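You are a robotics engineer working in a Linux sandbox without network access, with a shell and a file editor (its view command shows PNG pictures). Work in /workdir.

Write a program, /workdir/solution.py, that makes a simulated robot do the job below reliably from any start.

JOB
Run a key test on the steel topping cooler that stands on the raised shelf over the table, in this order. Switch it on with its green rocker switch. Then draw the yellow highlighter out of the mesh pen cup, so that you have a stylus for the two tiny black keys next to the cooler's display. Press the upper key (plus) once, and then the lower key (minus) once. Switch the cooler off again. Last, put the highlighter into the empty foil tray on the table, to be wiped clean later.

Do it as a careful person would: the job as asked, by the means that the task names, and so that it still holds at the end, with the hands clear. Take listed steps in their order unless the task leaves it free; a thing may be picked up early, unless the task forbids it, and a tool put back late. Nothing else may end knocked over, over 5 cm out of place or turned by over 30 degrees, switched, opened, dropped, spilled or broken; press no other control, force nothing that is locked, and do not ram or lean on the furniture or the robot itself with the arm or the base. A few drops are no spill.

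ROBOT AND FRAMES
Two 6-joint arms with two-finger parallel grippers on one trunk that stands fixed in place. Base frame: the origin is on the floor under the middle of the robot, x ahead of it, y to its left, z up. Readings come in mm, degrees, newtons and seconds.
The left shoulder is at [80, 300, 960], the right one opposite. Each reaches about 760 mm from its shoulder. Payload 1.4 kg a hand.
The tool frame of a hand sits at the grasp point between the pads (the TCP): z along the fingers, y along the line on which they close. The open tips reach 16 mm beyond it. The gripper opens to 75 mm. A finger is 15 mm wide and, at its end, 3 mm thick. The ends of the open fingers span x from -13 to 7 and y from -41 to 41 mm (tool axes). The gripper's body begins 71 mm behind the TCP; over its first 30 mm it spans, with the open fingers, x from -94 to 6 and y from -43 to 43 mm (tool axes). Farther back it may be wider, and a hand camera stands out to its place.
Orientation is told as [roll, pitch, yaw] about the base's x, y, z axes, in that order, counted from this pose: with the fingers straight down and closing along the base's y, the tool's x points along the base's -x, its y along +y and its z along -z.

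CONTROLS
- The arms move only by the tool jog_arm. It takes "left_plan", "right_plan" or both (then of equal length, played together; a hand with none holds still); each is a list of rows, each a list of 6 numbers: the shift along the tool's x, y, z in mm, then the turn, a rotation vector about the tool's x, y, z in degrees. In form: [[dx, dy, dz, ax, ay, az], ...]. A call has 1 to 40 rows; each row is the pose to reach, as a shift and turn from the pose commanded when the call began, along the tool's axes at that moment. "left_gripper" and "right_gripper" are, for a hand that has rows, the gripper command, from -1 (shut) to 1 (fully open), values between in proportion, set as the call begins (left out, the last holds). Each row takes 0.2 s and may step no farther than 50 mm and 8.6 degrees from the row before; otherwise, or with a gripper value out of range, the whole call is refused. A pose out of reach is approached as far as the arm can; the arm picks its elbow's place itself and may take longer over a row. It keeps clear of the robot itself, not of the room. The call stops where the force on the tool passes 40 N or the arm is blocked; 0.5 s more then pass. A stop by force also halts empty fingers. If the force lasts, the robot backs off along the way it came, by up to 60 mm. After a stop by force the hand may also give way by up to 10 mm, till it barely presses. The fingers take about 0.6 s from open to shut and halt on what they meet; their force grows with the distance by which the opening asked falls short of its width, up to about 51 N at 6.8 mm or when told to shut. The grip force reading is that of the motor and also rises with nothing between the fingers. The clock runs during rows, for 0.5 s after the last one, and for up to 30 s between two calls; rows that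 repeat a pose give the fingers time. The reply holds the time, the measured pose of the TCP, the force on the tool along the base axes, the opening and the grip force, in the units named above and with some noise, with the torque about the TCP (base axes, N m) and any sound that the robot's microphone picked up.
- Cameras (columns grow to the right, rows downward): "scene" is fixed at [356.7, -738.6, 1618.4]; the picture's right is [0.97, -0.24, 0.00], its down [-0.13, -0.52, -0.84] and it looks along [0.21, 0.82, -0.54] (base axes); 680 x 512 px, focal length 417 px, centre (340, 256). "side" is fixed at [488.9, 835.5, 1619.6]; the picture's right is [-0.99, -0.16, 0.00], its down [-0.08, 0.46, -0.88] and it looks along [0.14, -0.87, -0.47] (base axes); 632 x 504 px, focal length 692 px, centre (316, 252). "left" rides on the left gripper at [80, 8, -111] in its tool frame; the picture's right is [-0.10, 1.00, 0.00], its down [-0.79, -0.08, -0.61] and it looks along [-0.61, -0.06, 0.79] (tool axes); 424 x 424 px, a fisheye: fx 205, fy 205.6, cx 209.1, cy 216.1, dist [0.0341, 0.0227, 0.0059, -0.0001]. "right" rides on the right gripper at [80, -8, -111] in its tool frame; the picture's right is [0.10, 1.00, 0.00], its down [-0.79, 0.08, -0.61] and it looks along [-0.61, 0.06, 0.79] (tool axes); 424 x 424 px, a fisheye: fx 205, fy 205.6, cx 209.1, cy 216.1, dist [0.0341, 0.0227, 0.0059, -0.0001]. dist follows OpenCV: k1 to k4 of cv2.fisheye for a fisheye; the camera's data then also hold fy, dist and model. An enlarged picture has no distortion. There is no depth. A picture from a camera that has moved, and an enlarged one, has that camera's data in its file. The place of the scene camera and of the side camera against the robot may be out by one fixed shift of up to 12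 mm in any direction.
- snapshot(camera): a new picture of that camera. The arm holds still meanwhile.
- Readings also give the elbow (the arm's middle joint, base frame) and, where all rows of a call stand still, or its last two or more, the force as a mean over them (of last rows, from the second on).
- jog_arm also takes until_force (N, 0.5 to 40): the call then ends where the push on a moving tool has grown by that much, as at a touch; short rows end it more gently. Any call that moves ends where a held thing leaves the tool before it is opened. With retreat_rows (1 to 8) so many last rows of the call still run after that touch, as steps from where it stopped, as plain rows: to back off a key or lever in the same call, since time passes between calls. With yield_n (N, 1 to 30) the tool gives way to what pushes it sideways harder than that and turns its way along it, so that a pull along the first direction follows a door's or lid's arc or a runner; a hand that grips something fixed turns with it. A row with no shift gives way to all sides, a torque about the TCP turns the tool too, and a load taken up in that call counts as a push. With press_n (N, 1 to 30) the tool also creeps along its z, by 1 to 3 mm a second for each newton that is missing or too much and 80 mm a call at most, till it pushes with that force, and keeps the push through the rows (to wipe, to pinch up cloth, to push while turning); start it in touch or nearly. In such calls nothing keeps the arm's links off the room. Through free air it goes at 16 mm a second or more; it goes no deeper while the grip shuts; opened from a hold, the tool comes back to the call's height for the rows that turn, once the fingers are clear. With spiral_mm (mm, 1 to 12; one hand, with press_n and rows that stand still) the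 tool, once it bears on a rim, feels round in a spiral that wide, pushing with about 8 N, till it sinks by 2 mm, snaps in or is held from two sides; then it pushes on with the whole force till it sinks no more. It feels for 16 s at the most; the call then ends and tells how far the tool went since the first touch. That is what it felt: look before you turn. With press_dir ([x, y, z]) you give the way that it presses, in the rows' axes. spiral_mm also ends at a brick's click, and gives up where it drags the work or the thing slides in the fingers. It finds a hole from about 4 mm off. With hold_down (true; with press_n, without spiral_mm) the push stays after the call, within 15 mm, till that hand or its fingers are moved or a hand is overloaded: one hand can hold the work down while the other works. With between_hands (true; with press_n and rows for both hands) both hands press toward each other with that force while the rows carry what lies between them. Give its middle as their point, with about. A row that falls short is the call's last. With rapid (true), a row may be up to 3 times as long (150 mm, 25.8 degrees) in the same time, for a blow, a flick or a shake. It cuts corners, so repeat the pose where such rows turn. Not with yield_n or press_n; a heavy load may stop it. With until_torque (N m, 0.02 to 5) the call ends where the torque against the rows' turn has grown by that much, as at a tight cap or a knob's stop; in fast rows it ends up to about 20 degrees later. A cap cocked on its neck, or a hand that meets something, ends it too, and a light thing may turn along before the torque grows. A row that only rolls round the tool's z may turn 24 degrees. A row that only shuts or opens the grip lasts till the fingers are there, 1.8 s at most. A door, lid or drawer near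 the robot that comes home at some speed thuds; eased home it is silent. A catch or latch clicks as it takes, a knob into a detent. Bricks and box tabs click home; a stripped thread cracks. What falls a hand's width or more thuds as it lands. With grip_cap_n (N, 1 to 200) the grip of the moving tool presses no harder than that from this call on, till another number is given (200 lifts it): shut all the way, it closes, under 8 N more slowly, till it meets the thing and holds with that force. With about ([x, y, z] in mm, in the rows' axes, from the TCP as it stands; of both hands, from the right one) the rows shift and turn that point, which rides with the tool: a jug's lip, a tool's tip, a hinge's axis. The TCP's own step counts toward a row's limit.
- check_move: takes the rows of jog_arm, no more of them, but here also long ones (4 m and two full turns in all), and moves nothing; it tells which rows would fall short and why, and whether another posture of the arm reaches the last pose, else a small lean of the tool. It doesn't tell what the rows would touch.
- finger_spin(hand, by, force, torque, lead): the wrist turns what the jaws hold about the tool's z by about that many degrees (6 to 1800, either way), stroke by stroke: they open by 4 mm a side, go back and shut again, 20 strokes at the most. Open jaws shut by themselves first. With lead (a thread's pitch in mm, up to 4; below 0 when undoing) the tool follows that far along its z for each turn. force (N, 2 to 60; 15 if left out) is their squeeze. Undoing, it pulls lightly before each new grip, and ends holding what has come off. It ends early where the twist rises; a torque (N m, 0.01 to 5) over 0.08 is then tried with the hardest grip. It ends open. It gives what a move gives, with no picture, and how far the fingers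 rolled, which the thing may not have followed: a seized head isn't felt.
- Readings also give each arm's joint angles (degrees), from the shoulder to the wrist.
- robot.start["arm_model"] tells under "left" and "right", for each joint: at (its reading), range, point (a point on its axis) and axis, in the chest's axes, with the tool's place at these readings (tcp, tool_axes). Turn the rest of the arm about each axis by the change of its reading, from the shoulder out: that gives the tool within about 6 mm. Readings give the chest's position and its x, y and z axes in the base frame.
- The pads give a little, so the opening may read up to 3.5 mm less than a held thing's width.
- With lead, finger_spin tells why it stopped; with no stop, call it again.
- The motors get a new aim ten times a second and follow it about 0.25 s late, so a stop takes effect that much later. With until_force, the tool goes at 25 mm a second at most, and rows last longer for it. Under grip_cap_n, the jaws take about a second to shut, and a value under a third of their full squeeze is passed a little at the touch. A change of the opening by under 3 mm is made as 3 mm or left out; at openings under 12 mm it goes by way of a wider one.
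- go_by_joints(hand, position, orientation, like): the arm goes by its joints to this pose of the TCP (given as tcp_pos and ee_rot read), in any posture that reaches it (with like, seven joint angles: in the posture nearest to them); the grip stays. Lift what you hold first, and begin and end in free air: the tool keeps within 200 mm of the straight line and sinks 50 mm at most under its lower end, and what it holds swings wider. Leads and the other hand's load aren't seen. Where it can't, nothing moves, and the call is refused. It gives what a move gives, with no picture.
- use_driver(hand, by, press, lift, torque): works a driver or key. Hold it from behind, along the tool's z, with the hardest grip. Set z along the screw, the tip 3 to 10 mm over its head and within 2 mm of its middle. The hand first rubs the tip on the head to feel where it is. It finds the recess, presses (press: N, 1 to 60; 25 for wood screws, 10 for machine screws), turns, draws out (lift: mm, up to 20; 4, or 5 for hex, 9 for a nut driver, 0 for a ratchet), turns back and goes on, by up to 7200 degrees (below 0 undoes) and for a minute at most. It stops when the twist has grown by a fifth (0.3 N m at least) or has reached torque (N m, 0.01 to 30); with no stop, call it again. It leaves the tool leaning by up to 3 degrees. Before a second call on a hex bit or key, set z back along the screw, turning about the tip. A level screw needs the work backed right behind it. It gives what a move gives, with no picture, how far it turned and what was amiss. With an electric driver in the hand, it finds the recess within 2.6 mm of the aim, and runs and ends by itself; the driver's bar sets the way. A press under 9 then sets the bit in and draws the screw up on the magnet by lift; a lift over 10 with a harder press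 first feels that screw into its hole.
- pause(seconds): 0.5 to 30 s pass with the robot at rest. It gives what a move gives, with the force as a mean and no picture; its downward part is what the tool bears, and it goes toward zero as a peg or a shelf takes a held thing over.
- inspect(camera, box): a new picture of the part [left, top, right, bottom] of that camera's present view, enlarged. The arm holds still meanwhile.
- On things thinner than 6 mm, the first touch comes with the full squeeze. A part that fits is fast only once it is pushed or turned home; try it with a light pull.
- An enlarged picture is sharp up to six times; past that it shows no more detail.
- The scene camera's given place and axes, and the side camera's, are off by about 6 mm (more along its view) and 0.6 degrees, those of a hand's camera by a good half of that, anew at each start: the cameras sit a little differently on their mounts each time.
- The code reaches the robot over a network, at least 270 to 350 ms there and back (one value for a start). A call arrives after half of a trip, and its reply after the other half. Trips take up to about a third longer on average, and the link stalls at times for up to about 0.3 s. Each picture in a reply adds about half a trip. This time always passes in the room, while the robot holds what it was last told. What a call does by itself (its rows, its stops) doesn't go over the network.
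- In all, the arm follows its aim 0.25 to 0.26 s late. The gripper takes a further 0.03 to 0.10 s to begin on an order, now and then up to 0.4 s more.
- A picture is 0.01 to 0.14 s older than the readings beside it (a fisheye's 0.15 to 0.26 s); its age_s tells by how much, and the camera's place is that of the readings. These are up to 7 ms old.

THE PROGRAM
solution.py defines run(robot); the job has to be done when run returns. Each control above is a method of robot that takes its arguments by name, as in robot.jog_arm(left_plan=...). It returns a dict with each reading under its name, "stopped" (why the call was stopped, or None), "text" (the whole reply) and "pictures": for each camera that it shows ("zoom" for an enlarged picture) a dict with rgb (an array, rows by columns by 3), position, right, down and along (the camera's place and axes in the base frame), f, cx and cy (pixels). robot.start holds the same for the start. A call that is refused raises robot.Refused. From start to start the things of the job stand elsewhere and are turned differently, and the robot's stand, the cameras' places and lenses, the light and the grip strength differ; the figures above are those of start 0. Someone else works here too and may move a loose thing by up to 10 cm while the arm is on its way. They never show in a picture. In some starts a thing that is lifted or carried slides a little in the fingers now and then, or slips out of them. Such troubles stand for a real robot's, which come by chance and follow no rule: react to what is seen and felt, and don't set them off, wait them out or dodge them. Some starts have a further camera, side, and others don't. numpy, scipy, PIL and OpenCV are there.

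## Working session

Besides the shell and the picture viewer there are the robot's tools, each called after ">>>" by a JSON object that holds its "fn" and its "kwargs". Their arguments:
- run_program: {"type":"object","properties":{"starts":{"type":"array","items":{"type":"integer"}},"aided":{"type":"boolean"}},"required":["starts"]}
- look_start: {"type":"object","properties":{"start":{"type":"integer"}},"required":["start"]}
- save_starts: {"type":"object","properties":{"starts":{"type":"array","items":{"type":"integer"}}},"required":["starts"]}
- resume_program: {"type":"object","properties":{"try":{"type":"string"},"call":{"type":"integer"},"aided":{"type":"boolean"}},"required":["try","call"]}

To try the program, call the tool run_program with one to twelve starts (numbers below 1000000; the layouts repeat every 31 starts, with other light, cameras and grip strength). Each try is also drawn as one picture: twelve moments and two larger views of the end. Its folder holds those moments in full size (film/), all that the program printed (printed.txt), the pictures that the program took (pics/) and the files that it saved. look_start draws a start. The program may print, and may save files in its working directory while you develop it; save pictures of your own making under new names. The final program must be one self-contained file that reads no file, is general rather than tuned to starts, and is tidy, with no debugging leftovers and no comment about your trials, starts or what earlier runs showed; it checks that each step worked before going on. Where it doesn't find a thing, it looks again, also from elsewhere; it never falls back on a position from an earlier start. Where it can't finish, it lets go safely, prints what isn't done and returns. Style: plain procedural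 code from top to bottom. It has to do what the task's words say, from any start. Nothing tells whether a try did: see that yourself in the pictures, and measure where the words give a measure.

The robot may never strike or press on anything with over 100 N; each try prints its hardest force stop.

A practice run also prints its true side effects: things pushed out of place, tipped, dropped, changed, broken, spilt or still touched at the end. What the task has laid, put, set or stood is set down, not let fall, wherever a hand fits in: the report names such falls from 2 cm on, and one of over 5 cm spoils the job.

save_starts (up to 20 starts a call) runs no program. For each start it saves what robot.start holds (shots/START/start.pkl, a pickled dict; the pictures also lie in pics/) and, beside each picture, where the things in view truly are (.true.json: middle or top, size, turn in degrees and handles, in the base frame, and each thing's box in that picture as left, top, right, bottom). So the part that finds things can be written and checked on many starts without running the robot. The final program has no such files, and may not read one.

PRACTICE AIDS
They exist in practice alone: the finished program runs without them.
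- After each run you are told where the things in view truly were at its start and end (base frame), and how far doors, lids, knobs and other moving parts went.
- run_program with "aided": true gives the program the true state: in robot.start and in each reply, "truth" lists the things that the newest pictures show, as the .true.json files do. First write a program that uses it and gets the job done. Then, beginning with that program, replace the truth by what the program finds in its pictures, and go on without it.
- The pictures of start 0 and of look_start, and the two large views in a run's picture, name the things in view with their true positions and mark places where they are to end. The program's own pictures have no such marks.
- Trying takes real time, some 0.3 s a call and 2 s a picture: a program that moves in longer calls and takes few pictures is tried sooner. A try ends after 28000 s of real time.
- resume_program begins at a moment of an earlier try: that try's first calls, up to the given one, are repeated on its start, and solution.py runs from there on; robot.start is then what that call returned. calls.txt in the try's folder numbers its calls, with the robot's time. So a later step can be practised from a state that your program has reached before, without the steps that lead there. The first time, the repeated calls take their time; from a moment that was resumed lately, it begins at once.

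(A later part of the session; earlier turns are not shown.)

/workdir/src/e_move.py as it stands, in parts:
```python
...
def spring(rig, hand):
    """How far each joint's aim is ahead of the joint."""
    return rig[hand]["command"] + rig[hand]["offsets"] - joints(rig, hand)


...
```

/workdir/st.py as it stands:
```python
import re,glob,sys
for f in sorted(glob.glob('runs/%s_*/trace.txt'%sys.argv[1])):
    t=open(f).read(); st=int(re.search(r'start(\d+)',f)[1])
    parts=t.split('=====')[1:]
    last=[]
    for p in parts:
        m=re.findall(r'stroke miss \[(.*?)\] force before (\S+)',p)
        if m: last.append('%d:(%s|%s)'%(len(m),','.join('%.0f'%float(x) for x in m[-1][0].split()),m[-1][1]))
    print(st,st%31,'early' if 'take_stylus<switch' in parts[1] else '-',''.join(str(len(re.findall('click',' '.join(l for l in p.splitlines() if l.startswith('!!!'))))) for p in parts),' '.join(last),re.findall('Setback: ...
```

>>> {"fn": "run_program", "kwargs": {"starts": [3101,4157,5210,6283,7345,8402,9478,10551,11613,12707,13790,14866]}}

```text
start 3101: the program ran to its end; ended at 298 s after 177 calls; force stops 0; side effects: none; picture: runs/021_start3101/film.png
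truly, at the start (base frame, mm): topping cooler power switch middle [752.0, -408.0, 1250.0], turned to -7.0 degrees (shut -7.0, open 7.0); highlighter middle [401.0, -456.0, 914.0], turned -48.0 degrees; topping cooler warmer key middle [728.0, -426.0, 1210.0], slid to -0.0 (shut 0.0, open 2.0); topping cooler colder key middle [728.0, -426.0, 1191.0], slid to -0.0 (shut 0.0, open 2.0); foil tray middle [232.0, -586.0, 871.0], turned -153.0 degrees; mesh pen cup middle [411.0, -464.0, 899.0], turned -48.0 degrees; pan divider bar middle [761.0, -372.0, 1115.0], turned -47.0 degrees
truly, at the end (base frame, mm): topping cooler power switch middle [752.0, -408.0, 1250.0], turned to -7.0 degrees (shut -7.0, open 7.0); highlighter middle [228.0, -587.0, 866.0], turned 171.0 degrees; topping cooler warmer key middle [728.0, -426.0, 1210.0], slid to -0.0 (shut 0.0, open 2.0); topping cooler colder key middle [728.0, -426.0, 1191.0], slid to -0.0 (shut 0.0, open 2.0); foil tray middle [236.0, -585.0, 871.0], turned -153.0 degrees; mesh pen cup middle [410.0, -463.0, 899.0], turned -47.0 degrees; pan divider bar middle [761.0, -372.0, 1115.0], turned -47.0 degrees
truly, parts that move: topping cooler power switch turns from -7 (shut) to 7 (open) degrees: -7 at the start, -7 to 7 on the way, -7 at the end; topping cooler warmer key slides from 0 (shut) to 2 (open) mm: -0 at the start, -0 to 2 on the way, -0 at the end; topping cooler colder key slides from 0 (shut) to 2 (open) mm: -0 at the start, -0 to 2 on the way, -0 at the end; desk fan speed dial turns from 0 (shut) to 180 (open) degrees: 0 at the start, 0 to 0 on the way, 0 at the end; tape roll turns from 0 (shut) to 360 (open) degrees: -0 at the start, -0 to -0 on the way, -0 at the end; tray sealer power switch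 turns from -7 (shut) to 7 (open) degrees: -7 at the start, -7 to -7 on the way, -7 at the end

start 4157: the program ran to its end; ended at 310 s after 202 calls; force stops 0; side effects: none; picture: runs/021_start4157/film.png
truly, at the start (base frame, mm): topping cooler power switch middle [785.0, 441.0, 1250.0], turned to -7.0 degrees (shut -7.0, open 7.0); highlighter middle [597.0, 141.0, 914.0], turned 3.0 degrees; topping cooler warmer key middle [783.0, 411.0, 1210.0], slid to -0.0 (shut 0.0, open 2.0); topping cooler colder key middle [783.0, 411.0, 1191.0], slid to -0.0 (shut 0.0, open 2.0); foil tray middle [582.0, -43.0, 871.0], turned -167.0 degrees; mesh pen cup middle [610.0, 144.0, 899.0], turned 3.0 degrees; tray sealer power switch middle [774.0, -484.0, 891.0], turned to -7.0 degrees (shut -7.0, open 7.0)
truly, at the end (base frame, mm): topping cooler power switch middle [785.0, 441.0, 1250.0], turned to -7.0 degrees (shut -7.0, open 7.0); highlighter middle [582.0, -48.0, 866.0], turned -122.0 degrees; topping cooler warmer key middle [783.0, 411.0, 1210.0], slid to -0.0 (shut 0.0, open 2.0); topping cooler colder key middle [783.0, 411.0, 1191.0], slid to -0.0 (shut 0.0, open 2.0); foil tray middle [588.0, -42.0, 871.0], turned -167.0 degrees; mesh pen cup middle [610.0, 143.0, 899.0], turned 3.0 degrees; pan divider bar middle [762.0, 471.0, 1115.0], turned 3.0 degrees
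truly, parts that move: topping cooler power switch turns from -7 (shut) to 7 (open) degrees: -7 at the start, -7 to 7 on the way, -7 at the end; topping cooler warmer key slides from 0 (shut) to 2 (open) mm: -0 at the start, -0 to 2 on the way, -0 at the end; topping cooler colder key slides from 0 (shut) to 2 (open) mm: -0 at the start, -0 to 2 on the way, -0 at the end; tray sealer power switch turns from -7 (shut) to 7 (open) degrees: -7 at the start, -7 to -7 on the way, -7 at the end; tape roll turns from 0 (shut) to 360 (open) degrees: -0 at the start, -0 to -0 on the way, -0 at the end

start 5210: the program ran to its end; ended at 295 s after 175 calls; force stops 0; side effects: none; picture: runs/021_start5210/film.png
truly, at the start (base frame, mm): topping cooler power switch middle [779.0, 166.0, 1250.0], turned to -7.0 degrees (shut -7.0, open 7.0); highlighter middle [555.0, -109.0, 914.0], turned -4.0 degrees; topping cooler warmer key middle [774.0, 136.0, 1210.0], slid to -0.0 (shut 0.0, open 2.0); topping cooler colder key middle [774.0, 136.0, 1191.0], slid to -0.0 (shut 0.0, open 2.0); foil tray middle [575.0, -382.0, 871.0], turned 62.0 degrees; mesh pen cup middle [568.0, -108.0, 899.0], turned -4.0 degrees; pan divider bar middle [760.0, 198.0, 1115.0], turned -4.0 degrees
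truly, at the end (base frame, mm): topping cooler power switch middle [779.0, 166.0, 1250.0], turned to -7.0 degrees (shut -7.0, open 7.0); highlighter middle [575.0, -384.0, 866.0], turned -145.0 degrees; topping cooler warmer key middle [774.0, 136.0, 1210.0], slid to -0.0 (shut 0.0, open 2.0); topping cooler colder key middle [774.0, 136.0, 1191.0], slid to -0.0 (shut 0.0, open 2.0); foil tray middle [578.0, -380.0, 871.0], turned 62.0 degrees; mesh pen cup middle [567.0, -108.0, 899.0], turned -5.0 degrees; pan divider bar middle [760.0, 198.0, 1115.0], turned -4.0 degrees
truly, parts that move: topping cooler power switch turns from -7 (shut) to 7 (open) degrees: -7 at the start, -7 to 7 on the way, -7 at the end; topping cooler warmer key slides from 0 (shut) to 2 (open) mm: -0 at the start, -0 to 2 on the way, -0 at the end; topping cooler colder key slides from 0 (shut) to 2 (open) mm: -0 at the start, -0 to 2 on the way, -0 at the end; desk fan speed dial turns from 0 (shut) to 180 (open) degrees: 0 at the start, 0 to 0 on the way, 0 at the end; tape roll turns from 0 (shut) to 360 (open) degrees: -0 at the start, -0 to -0 on the way, -0 at the end; tray sealer head turns from 0 (shut) to 62 (open) degrees: -0 at the start, -0 to -0 on the way, -0 at the end; tray sealer power switch turns from -7 (shut) to 7 (open) degrees: -7 at the start, -7 to -7 on the way, -7 at the end

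start 6283: the program ran to its end; ended at 291 s after 174 calls; force stops 0; side effects: none; picture: runs/021_start6283/film.png
truly, at the start (base frame, mm): topping cooler power switch middle [704.0, -390.0, 1250.0], turned to -7.0 degrees (shut -7.0, open 7.0); highlighter middle [358.0, -462.0, 914.0], turned -43.0 degrees; foil tray middle [264.0, -709.0, 871.0], turned 124.0 degrees; mesh pen cup middle [368.0, -469.0, 899.0], turned -43.0 degrees; pan divider bar middle [710.0, -353.0, 1115.0], turned -43.0 degrees; power adaptor middle [644.0, -637.0, 865.0], turned -28.0 degrees; pail lid middle [462.0, -406.0, 458.0], turned -121.0 degrees
truly, at the end (base frame, mm): topping cooler power switch middle [704.0, -390.0, 1250.0], turned to -7.0 degrees (shut -7.0, open 7.0); highlighter middle [260.0, -712.0, 866.0], turned 172.0 degrees; topping cooler warmer key middle [682.0, -409.0, 1210.0], slid to -0.0 (shut 0.0, open 2.0); topping cooler colder key middle [682.0, -409.0, 1191.0], slid to -0.0 (shut 0.0, open 2.0); foil tray middle [270.0, -718.0, 871.0], turned 124.0 degrees; pan divider bar middle [710.0, -353.0, 1115.0], turned -43.0 degrees; mesh pen cup middle [368.0, -469.0, 899.0], turned -43.0 degrees; spice shaker middle [675.0, -526.0, 1415.0], turned -95.0 degrees; salt shaker middle [740.0, -484.0, 1407.0], turned -103.0 degrees
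truly, parts that move: topping cooler power switch turns from -7 (shut) to 7 (open) degrees: -7 at the start, -7 to 7 on the way, -7 at the end; topping cooler warmer key slides from 0 (shut) to 2 (open) mm: -0 at the start, -0 to 2 on the way, -0 at the end; topping cooler colder key slides from 0 (shut) to 2 (open) mm: -0 at the start, -0 to 2 on the way, -0 at the end; desk fan speed dial turns from 0 (shut) to 180 (open) degrees: 0 at the start, 0 to 0 on the way, 0 at the end; tape roll turns from 0 (shut) to 360 (open) degrees: -0 at the start, -0 to -0 on the way, -0 at the end; tray sealer head turns from 0 (shut) to 62 (open) degrees: -0 at the start, -0 to -0 on the way, -0 at the end; tray sealer power switch turns from -7 (shut) to 7 (open) degrees: -7 at the start, -7 to -7 on the way, -7 at the end

start 7345: the program ran to its end; ended at 332 s after 202 calls; force stops 0; side effects: none; picture: runs/021_start7345/film.png
truly, at the start (base frame, mm): topping cooler power switch middle [757.0, 259.0, 1250.0], turned to -7.0 degrees (shut -7.0, open 7.0); highlighter middle [557.0, -34.0, 914.0], turned 1.0 degrees; topping cooler warmer key middle [754.0, 229.0, 1210.0], slid to -0.0 (shut 0.0, open 2.0); topping cooler colder key middle [754.0, 229.0, 1191.0], slid to -0.0 (shut 0.0, open 2.0); foil tray middle [546.0, -276.0, 871.0], turned 34.0 degrees; mesh pen cup middle [570.0, -32.0, 899.0], turned 0.0 degrees; pan divider bar middle [736.0, 290.0, 1115.0], turned 1.0 degrees
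truly, at the end (base frame, mm): topping cooler power switch middle [757.0, 259.0, 1250.0], turned to -7.0 degrees (shut -7.0, open 7.0); highlighter middle [551.0, -275.0, 866.0], turned 135.0 degrees; topping cooler warmer key middle [754.0, 229.0, 1210.0], slid to -0.0 (shut 0.0, open 2.0); topping cooler colder key middle [754.0, 229.0, 1191.0], slid to -0.0 (shut 0.0, open 2.0); foil tray middle [552.0, -275.0, 871.0], turned 34.0 degrees; pan divider bar middle [736.0, 290.0, 1115.0], turned 1.0 degrees; mesh pen cup middle [570.0, -32.0, 899.0], turned 1.0 degrees
truly, parts that move: topping cooler power switch turns from -7 (shut) to 7 (open) degrees: -7 at the start, -7 to 7 on the way, -7 at the end; topping cooler warmer key slides from 0 (shut) to 2 (open) mm: -0 at the start, -0 to 2 on the way, -0 at the end; topping cooler colder key slides from 0 (shut) to 2 (open) mm: -0 at the start, -0 to 2 on the way, -0 at the end; desk fan speed dial turns from 0 (shut) to 180 (open) degrees: 0 at the start, 0 to 0 on the way, 0 at the end; tape roll turns from 0 (shut) to 360 (open) degrees: -0 at the start, -0 to -0 on the way, -0 at the end

start 8402: the program ran to its end; ended at 390 s after 266 calls; force stops 0; side effects: none; picture: runs/021_start8402/film.png
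truly, at the start (base frame, mm): topping cooler power switch middle [752.0, -408.0, 1250.0], turned to -7.0 degrees (shut -7.0, open 7.0); highlighter middle [401.0, -456.0, 914.0], turned -48.0 degrees; topping cooler warmer key middle [728.0, -426.0, 1210.0], slid to -0.0 (shut 0.0, open 2.0); topping cooler colder key middle [728.0, -426.0, 1191.0], slid to -0.0 (shut 0.0, open 2.0); foil tray middle [232.0, -586.0, 871.0], turned -153.0 degrees; mesh pen cup middle [411.0, -464.0, 899.0], turned -48.0 degrees; pan divider bar middle [761.0, -372.0, 1115.0], turned -47.0 degrees; pail lid middle [509.0, -408.0, 458.0], turned -126.0 degrees
truly, at the end (base frame, mm): topping cooler power switch middle [752.0, -408.0, 1250.0], turned to -7.0 degrees (shut -7.0, open 7.0); highlighter middle [223.0, -584.0, 866.0], turned 155.0 degrees; topping cooler warmer key middle [728.0, -426.0, 1210.0], slid to -0.0 (shut 0.0, open 2.0); topping cooler colder key middle [728.0, -426.0, 1191.0], slid to -0.0 (shut 0.0, open 2.0); foil tray middle [245.0, -584.0, 871.0], turned -153.0 degrees; mesh pen cup middle [410.0, -463.0, 899.0], turned -47.0 degrees; pan divider bar middle [761.0, -372.0, 1115.0], turned -47.0 degrees
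truly, parts that move: topping cooler power switch turns from -7 (shut) to 7 (open) degrees: -7 at the start, -7 to 7 on the way, -7 at the end; topping cooler warmer key slides from 0 (shut) to 2 (open) mm: -0 at the start, -0 to 2 on the way, -0 at the end; topping cooler colder key slides from 0 (shut) to 2 (open) mm: -0 at the start, -0 to 2 on the way, -0 at the end; desk fan speed dial turns from 0 (shut) to 180 (open) degrees: 0 at the start, 0 to 0 on the way, 0 at the end; tape roll turns from 0 (shut) to 360 (open) degrees: -0 at the start, -0 to -0 on the way, -0 at the end
Setback: the rocker didn't flip

start 9478: the program ran to its end; ended at 341 s after 222 calls; force stops 0; side effects: none; picture: runs/021_start9478/film.png
truly, at the start (base frame, mm): topping cooler power switch middle [792.0, 318.0, 1250.0], turned to -7.0 degrees (shut -7.0, open 7.0); highlighter middle [605.0, 18.0, 914.0], turned 3.0 degrees; topping cooler warmer key middle [790.0, 288.0, 1210.0], slid to -0.0 (shut 0.0, open 2.0); topping cooler colder key middle [790.0, 288.0, 1191.0], slid to -0.0 (shut 0.0, open 2.0); foil tray middle [652.0, -277.0, 871.0], turned -85.0 degrees; mesh pen cup middle [617.0, 20.0, 899.0], turned 3.0 degrees; pan divider bar middle [769.0, 348.0, 1115.0], turned 3.0 degrees
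truly, at the end (base frame, mm): topping cooler power switch middle [792.0, 318.0, 1250.0], turned to -7.0 degrees (shut -7.0, open 7.0); highlighter middle [655.0, -291.0, 866.0], turned -97.0 degrees; topping cooler warmer key middle [790.0, 288.0, 1210.0], slid to -0.0 (shut 0.0, open 2.0); topping cooler colder key middle [790.0, 288.0, 1191.0], slid to -0.0 (shut 0.0, open 2.0); foil tray middle [654.0, -282.0, 871.0], turned -85.0 degrees; pan divider bar middle [769.0, 348.0, 1115.0], turned 3.0 degrees
truly, parts that move: topping cooler power switch turns from -7 (shut) to 7 (open) degrees: -7 at the start, -7 to 7 on the way, -7 at the end; topping cooler warmer key slides from 0 (shut) to 2 (open) mm: -0 at the start, -0 to 2 on the way, -0 at the end; topping cooler colder key slides from 0 (shut) to 2 (open) mm: -0 at the start, -0 to 2 on the way, -0 at the end; desk fan speed dial turns from 0 (shut) to 180 (open) degrees: 0 at the start, 0 to 0 on the way, 0 at the end; tape roll turns from 0 (shut) to 360 (open) degrees: -0 at the start, -0 to -0 on the way, -0 at the end; tray sealer power switch turns from -7 (shut) to 7 (open) degrees: -7 at the start, -7 to -7 on the way, -7 at the end; tray sealer head turns from 0 (shut) to 62 (open) degrees: -0 at the start, -0 to -0 on the way, -0 at the end

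start 10551: the program ran to its end; ended at 358 s after 229 calls; force stops 0; side effects: none; picture: runs/021_start10551/film.png
truly, at the start (base frame, mm): topping cooler power switch middle [800.0, 228.0, 1250.0], turned to -7.0 degrees (shut -7.0, open 7.0); highlighter middle [584.0, -53.0, 914.0], turned -3.0 degrees; topping cooler warmer key middle [795.0, 198.0, 1210.0], slid to -0.0 (shut 0.0, open 2.0); topping cooler colder key middle [795.0, 198.0, 1191.0], slid to -0.0 (shut 0.0, open 2.0); foil tray middle [554.0, -335.0, 871.0], turned 136.0 degrees; mesh pen cup middle [596.0, -51.0, 899.0], turned -3.0 degrees; pan divider bar middle [780.0, 260.0, 1115.0], turned -2.0 degrees
truly, at the end (base frame, mm): topping cooler power switch middle [800.0, 228.0, 1250.0], turned to -7.0 degrees (shut -7.0, open 7.0); highlighter middle [556.0, -336.0, 866.0], turned 106.0 degrees; topping cooler warmer key middle [795.0, 198.0, 1210.0], slid to -0.0 (shut 0.0, open 2.0); topping cooler colder key middle [795.0, 198.0, 1191.0], slid to -0.0 (shut 0.0, open 2.0); foil tray middle [555.0, -338.0, 871.0], turned 135.0 degrees; pan divider bar middle [780.0, 260.0, 1115.0], turned -2.0 degrees; mesh pen cup middle [596.0, -51.0, 899.0], turned -3.0 degrees
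truly, parts that move: topping cooler power switch turns from -7 (shut) to 7 (open) degrees: -7 at the start, -7 to 7 on the way, -7 at the end; topping cooler warmer key slides from 0 (shut) to 2 (open) mm: -0 at the start, -0 to 2 on the way, -0 at the end; topping cooler colder key slides from 0 (shut) to 2 (open) mm: -0 at the start, -0 to 2 on the way, -0 at the end; desk fan speed dial turns from 0 (shut) to 180 (open) degrees: 0 at the start, 0 to 0 on the way, 0 at the end; tape roll turns from 0 (shut) to 360 (open) degrees: -0 at the start, -0 to -0 on the way, -0 at the end; tray sealer power switch turns from -7 (shut) to 7 (open) degrees: -7 at the start, -7 to -7 on the way, -7 at the end; tray sealer head turns from 0 (shut) to 62 (open) degrees: -0 at the start, -0 to -0 on the way, -0 at the end
Setback: the rocker didn't flip

start 11613: the program ran to its end; ended at 337 s after 204 calls; force stops 0; side effects: none; picture: runs/021_start11613/film.png
truly, at the start (base frame, mm): topping cooler power switch middle [778.0, 217.0, 1250.0], turned to -7.0 degrees (shut -7.0, open 7.0); highlighter middle [566.0, -66.0, 914.0], turned -2.0 degrees; foil tray middle [577.0, -336.0, 871.0], turned 149.0 degrees; mesh pen cup middle [579.0, -65.0, 899.0], turned -2.0 degrees; pan divider bar middle [758.0, 249.0, 1115.0], turned -1.0 degrees
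truly, at the end (base frame, mm): topping cooler power switch middle [778.0, 217.0, 1250.0], turned to -7.0 degrees (shut -7.0, open 7.0); highlighter middle [581.0, -332.0, 866.0], turned 51.0 degrees; topping cooler warmer key middle [774.0, 188.0, 1210.0], slid to -0.0 (shut 0.0, open 2.0); topping cooler colder key middle [774.0, 188.0, 1191.0], slid to -0.0 (shut 0.0, open 2.0); foil tray middle [577.0, -335.0, 871.0], turned 149.0 degrees; pan divider bar middle [758.0, 249.0, 1115.0], turned -1.0 degrees; mesh pen cup middle [578.0, -65.0, 899.0], turned -2.0 degrees
truly, parts that move: topping cooler power switch turns from -7 (shut) to 7 (open) degrees: -7 at the start, -7 to 7 on the way, -7 at the end; topping cooler warmer key slides from 0 (shut) to 2 (open) mm: -0 at the start, -0 to 2 on the way, -0 at the end; topping cooler colder key slides from 0 (shut) to 2 (open) mm: -0 at the start, -0 to 2 on the way, -0 at the end; desk fan speed dial turns from 0 (shut) to 180 (open) degrees: 0 at the start, 0 to 0 on the way, 0 at the end; tape roll turns from 0 (shut) to 360 (open) degrees: -0 at the start, -0 to -0 on the way, -0 at the end; tray sealer head turns from 0 (shut) to 62 (open) degrees: -0 at the start, -0 to -0 on the way, -0 at the end

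start 12707: the program ran to its end; ended at 341 s after 210 calls; force stops 0; side effects: none; picture: runs/021_start12707/film.png
truly, at the start (base frame, mm): topping cooler power switch middle [779.0, 369.0, 1250.0], turned to -7.0 degrees (shut -7.0, open 7.0); highlighter middle [603.0, 62.0, 914.0], turned 5.0 degrees; topping cooler warmer key middle [779.0, 339.0, 1210.0], slid to -0.0 (shut 0.0, open 2.0); topping cooler colder key middle [779.0, 339.0, 1191.0], slid to -0.0 (shut 0.0, open 2.0); foil tray middle [745.0, -139.0, 871.0], turned -84.0 degrees; mesh pen cup middle [615.0, 65.0, 899.0], turned 5.0 degrees; pan divider bar middle [755.0, 398.0, 1115.0], turned 6.0 degrees
truly, at the end (base frame, mm): topping cooler power switch middle [779.0, 369.0, 1250.0], turned to -7.0 degrees (shut -7.0, open 7.0); highlighter middle [752.0, -136.0, 866.0], turned 17.0 degrees; topping cooler warmer key middle [779.0, 339.0, 1210.0], slid to -0.0 (shut 0.0, open 2.0); topping cooler colder key middle [779.0, 339.0, 1191.0], slid to -0.0 (shut 0.0, open 2.0); foil tray middle [747.0, -141.0, 871.0], turned -84.0 degrees; pan divider bar middle [755.0, 398.0, 1115.0], turned 6.0 degrees
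truly, parts that move: topping cooler power switch turns from -7 (shut) to 7 (open) degrees: -7 at the start, -7 to 7 on the way, -7 at the end; topping cooler warmer key slides from 0 (shut) to 2 (open) mm: -0 at the start, -0 to 2 on the way, -0 at the end; topping cooler colder key slides from 0 (shut) to 2 (open) mm: -0 at the start, -0 to 2 on the way, -0 at the end; desk fan speed dial turns from 0 (shut) to 180 (open) degrees: 0 at the start, 0 to 0 on the way, 0 at the end; tape roll turns from 0 (shut) to 360 (open) degrees: -0 at the start, -0 to -0 on the way, -0 at the end; tray sealer head turns from 0 (shut) to 62 (open) degrees: -0 at the start, -0 to -0 on the way, -0 at the end; tray sealer power switch turns from -7 (shut) to 7 (open) degrees: -7 at the start, -7 to -7 on the way, -7 at the end

start 13790: the program ran to its end; ended at 363 s after 227 calls; force stops 0; side effects: none; picture: runs/021_start13790/film.png
truly, at the start (base frame, mm): topping cooler power switch middle [763.0, 366.0, 1250.0], turned to -7.0 degrees (shut -7.0, open 7.0); highlighter middle [584.0, 60.0, 914.0], turned 5.0 degrees; topping cooler warmer key middle [762.0, 336.0, 1210.0], slid to -0.0 (shut 0.0, open 2.0); topping cooler colder key middle [762.0, 336.0, 1191.0], slid to -0.0 (shut 0.0, open 2.0); foil tray middle [614.0, -150.0, 871.0], turned -175.0 degrees; mesh pen cup middle [597.0, 63.0, 899.0], turned 4.0 degrees; pan divider bar middle [740.0, 395.0, 1115.0], turned 5.0 degrees
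truly, at the end (base frame, mm): topping cooler power switch middle [763.0, 366.0, 1250.0], turned to -7.0 degrees (shut -7.0, open 7.0); highlighter middle [609.0, -147.0, 866.0], turned 155.0 degrees; topping cooler warmer key middle [762.0, 336.0, 1210.0], slid to -0.0 (shut 0.0, open 2.0); topping cooler colder key middle [762.0, 336.0, 1191.0], slid to -0.0 (shut 0.0, open 2.0); foil tray middle [624.0, -149.0, 871.0], turned -175.0 degrees; pan divider bar middle [740.0, 395.0, 1115.0], turned 5.0 degrees; mesh pen cup middle [597.0, 63.0, 899.0], turned 5.0 degrees
truly, parts that move: topping cooler power switch turns from -7 (shut) to 7 (open) degrees: -7 at the start, -7 to 6.9 on the way, -7 at the end; topping cooler warmer key slides from 0 (shut) to 2 (open) mm: -0 at the start, -0 to 2 on the way, -0 at the end; topping cooler colder key slides from 0 (shut) to 2 (open) mm: -0 at the start, -0 to 1.9 on the way, -0 at the end; tape roll turns from 0 (shut) to 360 (open) degrees: -0 at the start, -0 to -0 on the way, -0 at the end; tray sealer power switch turns from -7 (shut) to 7 (open) degrees: -7 at the start, -7 to -7 on the way, -7 at the end

start 14866: the program ran to its end; ended at 333 s after 199 calls; force stops 0; side effects: none; picture: runs/021_start14866/film.png
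truly, at the start (base frame, mm): topping cooler power switch middle [783.0, 308.0, 1250.0], turned to -7.0 degrees (shut -7.0, open 7.0); highlighter middle [576.0, 21.0, 914.0], turned -1.0 degrees; topping cooler warmer key middle [780.0, 278.0, 1210.0], slid to -0.0 (shut 0.0, open 2.0); topping cooler colder key middle [780.0, 278.0, 1191.0], slid to -0.0 (shut 0.0, open 2.0); foil tray middle [658.0, -276.0, 871.0], turned -11.0 degrees; mesh pen cup middle [589.0, 22.0, 899.0], turned -1.0 degrees; pan divider bar middle [763.0, 339.0, 1115.0], turned -1.0 degrees; tray sealer power switch middle [711.0, -615.0, 891.0], turned to -7.0 degrees (shut -7.0, open 7.0)
truly, at the end (base frame, mm): topping cooler power switch middle [783.0, 308.0, 1250.0], turned to -7.0 degrees (shut -7.0, open 7.0); highlighter middle [655.0, -281.0, 866.0], turned -130.0 degrees; topping cooler warmer key middle [780.0, 278.0, 1210.0], slid to -0.0 (shut 0.0, open 2.0); topping cooler colder key middle [780.0, 278.0, 1191.0], slid to -0.0 (shut 0.0, open 2.0); foil tray middle [663.0, -278.0, 871.0], turned -12.0 degrees; pan divider bar middle [763.0, 339.0, 1115.0], turned -1.0 degrees; mesh pen cup middle [589.0, 22.0, 899.0], turned -1.0 degrees
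truly, parts that move: topping cooler power switch turns from -7 (shut) to 7 (open) degrees: -7 at the start, -7 to 7 on the way, -7 at the end; topping cooler warmer key slides from 0 (shut) to 2 (open) mm: -0 at the start, -0 to 2 on the way, -0 at the end; topping cooler colder key slides from 0 (shut) to 2 (open) mm: -0 at the start, -0 to 2 on the way, -0 at the end; tray sealer power switch turns from -7 (shut) to 7 (open) degrees: -7 at the start, -7 to -7 on the way, -7 at the end; desk fan speed dial turns from 0 (shut) to 180 (open) degrees: 0 at the start, 0 to 0 on the way, 0 at the end; tape roll turns from 0 (shut) to 360 (open) degrees: -0 at the start, -0 to -0 on the way, -0 at the end; tray sealer head turns from 0 (shut) to 62 (open) degrees: -0 at the start, -0 to -0 on the way, -0 at the end
```

```bash
cd /workdir; python st.py 021 | cut -c1-140; awk '/===== switch True/{p=1} /===== take_stylus/{p=0} p' runs/021_start8402/trace.txt | grep -c Setback;  awk '/===== switch True/{p=1} /===== take_stylus/{p=0} p' runs/021_start10551/trace.txt | grep -c Setback
```

```text
10551 11 - 01011100 29:(-1,0,0|-47.0) 7:(-4,1,2|4.3) 7:(-4,0,0|2.0) 7:(-5,-0,-3|4.4) ["the rocker didn't flip"] 0
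11613 19 - 01011100 12:(-0,-0,1|-0.4) 7:(-3,-2,2|2.0) 8:(-3,-0,-1|3.8) 10:(-4,0,-1|3.1) [] 0
12707 28 early 01011100 13:(-9,0,-3|9.5) 9:(-5,-1,1|-0.1) 8:(-6,0,-2|2.2) 12:(-9,0,-2|0.7) [] 0
13790 26 - 01011100 11:(0,1,1|3.6) 8:(-6,-0,-2|0.8) 9:(-7,0,-0|0.9) 18:(-10,0,3|1.5) [] 0
14866 17 - 01011100 12:(-0,0,0|3.0) 9:(-5,0,1|0.6) 8:(-5,0,-0|1.5) 9:(-9,-0,-0|4.4) [] 0
3101 1 - 01011100 13:(2,-4,-2|1.1) 6:(-1,-0,-3|4.4) 8:(-8,0,3|3.0) 7:(-2,-6,-3|6.5) [] 0
4157 3 - 01011100 15:(-1,0,-1|18.5) 9:(-8,-0,3|1.2) 11:(-7,-0,1|3.5) 12:(-10,0,2|5.4) [] 0
5210 2 early 01011100 6:(-5,0,-4|4.2) 3:(-3,-4,4|0.0) 6:(-4,-1,0|0.7) 7:(-3,-1,1|4.2) [] 0
6283 21 - 01011100 7:(-0,-0,0|-0.6) 8:(-9,0,-2|2.8) 10:(-7,0,2|4.4) 9:(-8,-3,-1|2.0) [] 0
7345 29 - 01011100 14:(-0,1,-1|13.5) 7:(-3,-1,0|3.0) 8:(-4,-2,0|2.3) 10:(-4,1,1|5.7) [] 0
8402 1 - 01011100 45:(1,-5,-4|3.8) 8:(-8,-0,1|2.7) 6:(-1,0,-0|1.9) 14:(-12,-4,1|7.1) ["the rocker didn't flip"] 0
9478 23 early 01011100 13:(-6,0,-5|12.1) 11:(-2,-3,-3|-1.5) 11:(-4,-1,0|1.7) 8:(-4,1,-2|4.3) [] 0
1
1
```

```bash
cd /workdir && cat > pr.sh <<'E'
# pr.sh RUN N : compact strokes of the Nth step
awk "/=====/{p++} p==$2" runs/$1/trace.txt | grep "stroke\|####\|!!!\|<press<" | grep -v " pic " | sed -E 's/ miss \[[^]]*\] spring.*//; s/<attempt//; s/ +/ /g; s/\.0? / /g; s/ force before /F/; s/stroke miss //; s/ reading \[ ?([-0-9.]*).*q3 / r\1 q/; s/\[[0-9]+s\] (left|right) //; s/<press<[a-z_]*//' | tr '\n' ';' | sed 's/; travel/\ntravel/g; s/; glide/\nglide/g'; echo
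E
bash pr.sh 021_start8402 2; echo; bash pr.sh 021_start3101 2; bash pr.sh 021_start3101 5; echo; bash pr.sh 021_start5210 4; grep -h "^panel" runs/021_start8402/trace.txt runs/021_start3101/trace.txt | tr -s ' '
```

```text
 travel q [ -3 35 71 -39 115 80.]
glide q [ -5 41 61 -35 113 81.]; [13.9 -1.1 1.2]F0 r-4.9 q61; [12.3 0.1 1.1]F1.1 r-6.1 q61; [11.7 -0 2.1]F4.1 r-4.1 q60; [11.5 -0.4 0.1]F3 r-5.7 q60; [10.1 -0.6 2.2]F3.8 r-5.5 q59; [ 8.8 -0.4 -0.2]F0.6 r-6.2 q59; [ 8.5 -0.5 -0.5]F2.6 r-6.2 q59; [5.2 0.4 0.8]F2.8 r-5.9 q58; [ 5.9 -0.2 0.4]F5.2 r-6.3 q58; [ 4.3 0.6 -1.1]F3.6 r-6.2 q57; [ 3.7 0.1 -0.6]F6.7 r-6.1 q57; [1 0.2 1 ]F3.3 r-4.6 q56; [ 0.9 -0.7 0.4]F4.7 r-7.6 q56; [ 1.1 -1.8 -0.6]F5.3 r-8.5 q55; [ 1.1 -1.8 -0.6]F12.6 r-9.6 q55; [ 1.3 -3.4 -1.7]F10.2 r-11.1 q54; [ 1.9 -5.8 -3.5]F3 r-9.1 q54
glide q [ -8 41 62 -36 106 81.]; [10.2 1.6 3.1]F0 r-5.6 q62; [12.3 -1.7 2.3]F-1.8 r-4.6 q61; [11.1 -1.1 2.8]F1.9 r-6.2 q61; [11 -0.6 1.4]F5.1 r-5.8 q60; [ 9.6 -0.7 0.2]F0.6 r-4.8 q60; [7.6 0.9 0.1]F3 r-6.2 q59; [ 7.4 0.9 -0.1]F6.7 r-6.8 q59; [ 6.8 0.3 -0.4]F6.1 r-10.2 q59; [ 5 -0.6 -0.2]F0.3 r0.6 q58; [ 2.8 0.3 -0.1]F0.2 r-5.7 q58; [ 2.6 0 -0.3]F3.5 r-5.8 q57
glide q [ -5 34 73 -41 108 79.];##### Setback: the rocker didn't flip
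travel q [ -3 35 71 -39 115 80.]
glide q [ -6 40 61 -34 112 81.]; [14.1 -0 -1.7]F0 r-5.6 q61; [12.3 0.2 -2.3]F-3.4 r-5.9 q60; [10.4 0.5 -0.9]F-2.1 r-5.9 q60; [9.3 0.5 0 ]F-3.1 r-5.5 q60; [ 8.4 -0.3 0.8]F-3.4 r-1.5 q59; [ 7.6 -0.1 -0.6]F-2.7 r-9.3 q59; [ 6.8 -0.4 0.3]F0.5 r-6 q58; [ 5.5 -0.1 -0.9]F-1.6 r-5.3 q58; [ 3.5 -0.9 2.1]F-2.4 r-6.3 q58; [ 2.8 -0.3 0.3]F-2 r-6.8 q57; [ 1 0.3 -0.1]F-2.7 r-7.5 q57; [ 1.4 -0.9 -0.9]F-2.9 r-7.2 q56; [ 1.5 -2.1 -1.7]F-2.9 r-7.1 q56; [ 1.7 -3.1 -2.3]F-1.1 r-9 q55; [ 1.9 -4.1 -2.9]F1.1 r-10.2 q55; [ 1.8 -4.7 -3.1]F5.6 r-8.6 q54;!!! ['heard: click'] None command; [ 1.1 -5.3 -4 ]F3.8 r-6.8 q54
glide q [ -5 35 70 -40 108 80.];

 travel q [ -3 35 71 -39 115 80.]
glide q [ -6 41 61 -34 112 81.]; [14 0.8 -3.9]F0 r-6.5 q60; [12.7 0 -4.1]F-6.1 r-3.3 q60; [ 9.8 0.5 -3.4]F-4.6 r-6.9 q59; [ 8.2 0.5 -0.6]F-2.1 r-6.5 q59; [ 6.3 0.7 -0.4]F-4 r-6.2 q59; [ 5.3 -0.4 -0.8]F-7.4 r-5.8 q58; [ 5.7 -0.9 -1 ]F-6.5 r-6.2 q58; [1.8 0 0.7]F-8.3 r-8 q57; [ 1.2 -0.4 -0.2]F-7.4 r-8.2 q57; [ 2.1 -1 -0.3]F-3.5 r-0.2 q56; [ 2.4 -3.4 -2.1]F-10.8 r-9.9 q56; [ 2.4 -3.5 -2.2]F-5.1 r-10.4 q55;!!! ['heard: click'] None command; [ 2.1 -3.5 -2.5]F1.1 r-10 q55
glide q [ -5 35 71 -40 109 80.];
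 travel q [ 9 16 98 -30 151 86.]
glide q [ 6 19 94 -29 148 86.]; [14.4 -1.6 1.1]F0 r-3.3 q94; [10.4 -1.4 -3.2]F-0.4 r-3.3 q93; [ 5.6 -0.2 0.3]F-0.6 r-3.2 q93; [ 1.9 -0.3 -1.5]F-1 r-2.8 q93; [-1.1 -0 -3.9]F-0.4 r-3.1 q93; [-5.7 -0.2 3.1]F-0.6 r-5 q93;!!! ['heard: click'] None command; [-6.5 0.1 3 ]F1.4 r-8 q92; [-8 0 3.]F3 r-11.6 q92
glide q [ 8 16 100 -33 149 86.];

 travel q [ 26 24 77 -11 153 90.]
glide q [ 24 32 65 -5 151 90.]; [13.4 3 -3 ]F0 r-5.1 q64
glide q [ 24 31 67 -9 150 91.]; [11.2 1.4 3.4]F0 r-5.3 q67;!!! ['heard: click'] None command<follow
glide q [ 22 36 62 -9 147 92.]; [-3.4 -3.8 3.8]F0 r-9.7 q62
glide q [ 24 24 79 -13 150 91.];
panel [ 757. -406.5 1250.5 0. 0. -47.4] 11 [(array([ 0.4, -0.3, 0.2, -1.4, 1.4, 1.4, 1.4, 3.2, 2.8, 0.1, -0.2, -0.1, -2.1, -1.1, -1.2]), 2), (array([ 0.3, 0.1, -0.5, 0.2, 0.6, -1. , 0.5, -1.7, 2.4, -0.2, -0. , 0. , 2.1, 1.1, -1.8]), 4)]
panel [ 756.8 -407.5 1250.3 0. 0. -47.4] 11 [(array([ 0.5, -0.1, 0.2, -1.5, 1.5, 1.5, 1.6, -1.1, 1.8, -0. , -0.3, -0.2, -1.6, -0.7, 0.3]), 3), (array([ 0.5, -0. , -0.5, 0.3, 1. , -0.5, 3.3, -5.9, 1.2, -0.2, -0. , 0. , 1.6, 0.7, -2.5]), 4)]
```

```bash
cd /workdir && ls && cat mk.sh && cat src/h_press.py
```

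```text
bak
dev
e1.py
e2.py
ed.py
lv.py
mk.sh
mont.py
pics
pr.sh
pv.py
reach.py
runs
shots
solution.py
src
st.py
start0
summ.py
t1.py
t10.py
t11.py
t12.py
t13.py
t14.py
t15.py
t16.py
t17.py
t18.py
t18.sh
t19.py
t2.py
t20.py
t21.py
t22.py
t3.py
t30.py
t31.py
t32.py
t33.py
t34.py
t35.py
t36.py
t37.py
t38.py
t39.py
t39.sh
t4.py
t40.py
t41.py
t42.py
t43.py
t44.py
t45.py
t46.py
t47.py
t48.py
t5.py
t6.py
t7.py
t8.py
t9.py
tv.sh
v
#!/bin/bash
# ./mk.sh  -> dev build (with logging);  ./mk.sh final -> clean build
if [ "$1" = final ]; then cat src/*.py > solution.py; else cat src/*.py dev/dbg.py "$@" > solution.py; fi


# ---------------------------------------------------------------- pressing

MOST_FORCE = 30.0


def stylus(rig, hand):
    """The frame, in the tool's, of the end that presses (z along it, x across its wide side), and half its width."""
    if rig["holder"] != hand:
        return shift([1, 0, 16]), 5.0
    ends = [rig["grasp"] @ pose(turn(flip * AHEAD), [0, 0, 0]) @ shift(PEN_HALF * UP) for flip in (0, 180)]
    return max(ends, key=lambda end: length(end[:3, 3])), PEN_HALF[0] - PEN_ROUNDING


def stiffness(arm, q, point):
    """The force (N) with which a point of the tool pushes for each mm that its aim lies beyond it."""
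    J = np.degrees(jacobian(arm, q, point))
    return inv(J / (1000 * STIFFNESS) @ np.swapaxes(J, -1, -2) + 1e-3 * np.eye(3))


def plan_press(rig, hand, spot):
    """The tool's pose with the stylus on a spot of the panel, its wide side level; None if there is none.

    The push should run square to the panel and along the stylus, and the elbow should be well bent.
    """
    end, half = stylus(rig, hand)
    inward, held = rig["panel"][:3, 0], rig["holder"] == hand
    yaw, pitch, roll, side = grid(range(-30, 31, 3), range(-15 if held else -30, 16, 3), range(-14, 15, 7), [-90, 90]).T
    R = turn(yaw[:, None] * UP) @ turn(pitch[:, None] * LEFT) @ FINGERS_AHEAD @ turn((roll + side)[:, None] * UP)
    poses = rig["panel"] @ pose(R, spot - half * np.abs(R[:, :1, 0]) * AHEAD) @ inv(end)
    q, spare = inverse(rig[hand], shift((15 if held else 5) * inward) @ poses)
    push = unit(stiffness(rig[hand], q, end[:3, 3]) @ inward)
    lever = np.sum(np.cross(poses[:, :3, :3] @ end[:3, 3], push) * poses[:, :3, 1], 1)
    cost = (np.hypot(yaw, pitch + held * pitch) + np.abs(roll) + angle(push, inward) + 2 * np.abs(lever)) / 10
    cost += strain(spare) + (2 if held else 12) * strain(q[:, 2] - rig[hand]["limits"][2, 0])
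    best = best_pose(rig, hand, poses, cost, 2)
    return None if best is None else poses[best]


def advance(arm, q, point, way, aside, square):
    """The joints' turns that push a point of the tool a few newtons farther along a way, and steer it aside.

    square is the share of the push's sideways part that is left out, so that a point in touch doesn't skid.
    """
    J, force = jacobian(arm, q, point), stiffness(arm, q, point) @ way
    force -= square * (force @ np.cross(UP, way)) * np.cross(UP, way)
    turns = np.degrees(np.degrees(J.T @ force) / (1000 * STIFFNESS))
    turns *= min(np.clip(3.5 / (force @ way), 1.2, 4), 3 / abs(turns[2]))
    turns[:2] += np.linalg.solve(np.c_[J[:, :2], way], aside)[:2]
    return turns


def press(rig, hand, spot):
    """Lead the stylus to a spot of the panel by eye, press ever harder till it clicks, and draw back."""
    arm, panel = rig[hand], rig["panel"][:3, :3]
    inward, T = panel[:, 0], plan_press(rig, hand, spot)
    if T is None:
        raise Stuck("the panel is out of reach")
    planned, tolerance = T @ stylus(rig, hand)[0], np.array([12, 5.5] if rig["holder"] else [6, 4])
    travel(rig, hand, shift(-45 * inward) @ T)
    rig["heard"], target, force = "", None, 0
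    try:
        for _ in range(30):
            if rig["holder"] and target is None:
                check_grasp(rig)
            end, seen = stylus(rig, hand)[0], sight_panel(rig, hand, learn=False)
            if seen is None:
                raise Stuck("the panel is hidden")
            miss = (planned - seen @ end)[:3, 3] @ panel
            on_spot, clicked = np.all(np.abs(miss[1:]) < tolerance + max(miss[0] - 6, 0) / 2), "click" in rig["heard"]
            if force > MOST_FORCE or (clicked and not (on_spot and rig["holder"])):
                break
            if miss[0] > 22 or not on_spot:
                glide(rig, hand, shift(panel @ miss - 13 * inward) @ tool_pose(rig, hand), 5)
                target, force = None, 0
                continue
            if target is None:
                target, lead = joints(rig, hand), spring(rig, hand)
            square = np.interp(force, [1, 3], [0, 0.6]) if rig["holder"] else 0
            turns = advance(arm, target, end[:3, 3], inward, panel @ (miss * [0, 0.4, 0.4]), square)
            target, lead = target + turns, friction_lead(arm, turns, lead)
            if target[2] < arm["limits"][2, 0] + 1:
                break
            command(rig, hand, [target - turns + lead, target + lead], 2)
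            lag = jacobian(arm, joints(rig, hand), end[:3, 3]) @ (target - joints(rig, hand))
            force = inward @ stiffness(arm, joints(rig, hand), end[:3, 3]) @ (lag - 0.3 * inward)
            if clicked:
                break
    except Stopped:
        print("The press ended at the force limit.")
    finally:
        glide(rig, hand, shift(-45 * inward) @ tool_pose(rig, hand), 5)


def display_lit(rig, hand):
    window = carry(rig["panel"], grid([0], np.arange(-4, 46), np.arange(-60, -37)))
    picture = photograph(rig, hand, window)
    uv = pixels(picture, carry(inv(picture["pose"]), window))
    red, green, _ = (sample(channel, uv) for channel in np.moveaxis(colours(picture), 2, 0))
    return np.mean((red > 1.4 * green) & (red > green + 55)) > 0.03


def take_stylus(rig, spot=PLUS_KEY):
    """Get the highlighter into the hand nearer the panel, held so that it can press a spot.

    Its free end has to stand well out of the fingers and, if that can be had, on the camera's side.
    """
    hand = nearer_hand(rig, rig["panel"])
    if not rig["holder"]:
        find_pen(rig)
        number = plan_pick(rig, hand)[0]
        pick_up(rig, hand if number is not None and BY_THE_END[number] else other(hand))
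    for _ in range(3):
        aside, _, ahead = stylus(rig, hand)[0][:3, 3]
        if ahead > 55 and aside > -10 - 15 * rig["setbacks"] and plan_press(rig, hand, spot) is not None:
            return withdraw(rig, other(hand))
        hand_over(rig)
    raise Stuck("the highlighter can't be held for pressing")


def switch(rig, on):
    """Flip the rocker: with the shut fingers if they are empty and reach it, else with the highlighter at its edge."""
    hand, spot = nearer_hand(rig, rig["panel"]), ROCKER_ON if on else ROCKER_OFF
    if not rig["holder"]:
        set_fingers(rig, hand, 0)
    if rig["holder"] or rig["setbacks"] >= 3 or plan_press(rig, hand, spot) is None:
        spot = spot * [1, 1, 1.4]
        take_stylus(rig, spot)
    press(rig, hand, spot)
    if display_lit(rig, hand) != on:
        raise Stuck("the rocker didn't flip")


def press_key(rig, key):
    """Press a key till it has clicked once, aiming a little away from its neighbour."""
    spot = key + 3 * unit(2 * key - PLUS_KEY - MINUS_KEY)
    if "click" not in rig["heard"]:
        take_stylus(rig, spot)
        press(rig, rig["holder"], spot)
    if "click" not in rig["heard"]:
        raise Stuck("the key didn't click")
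```

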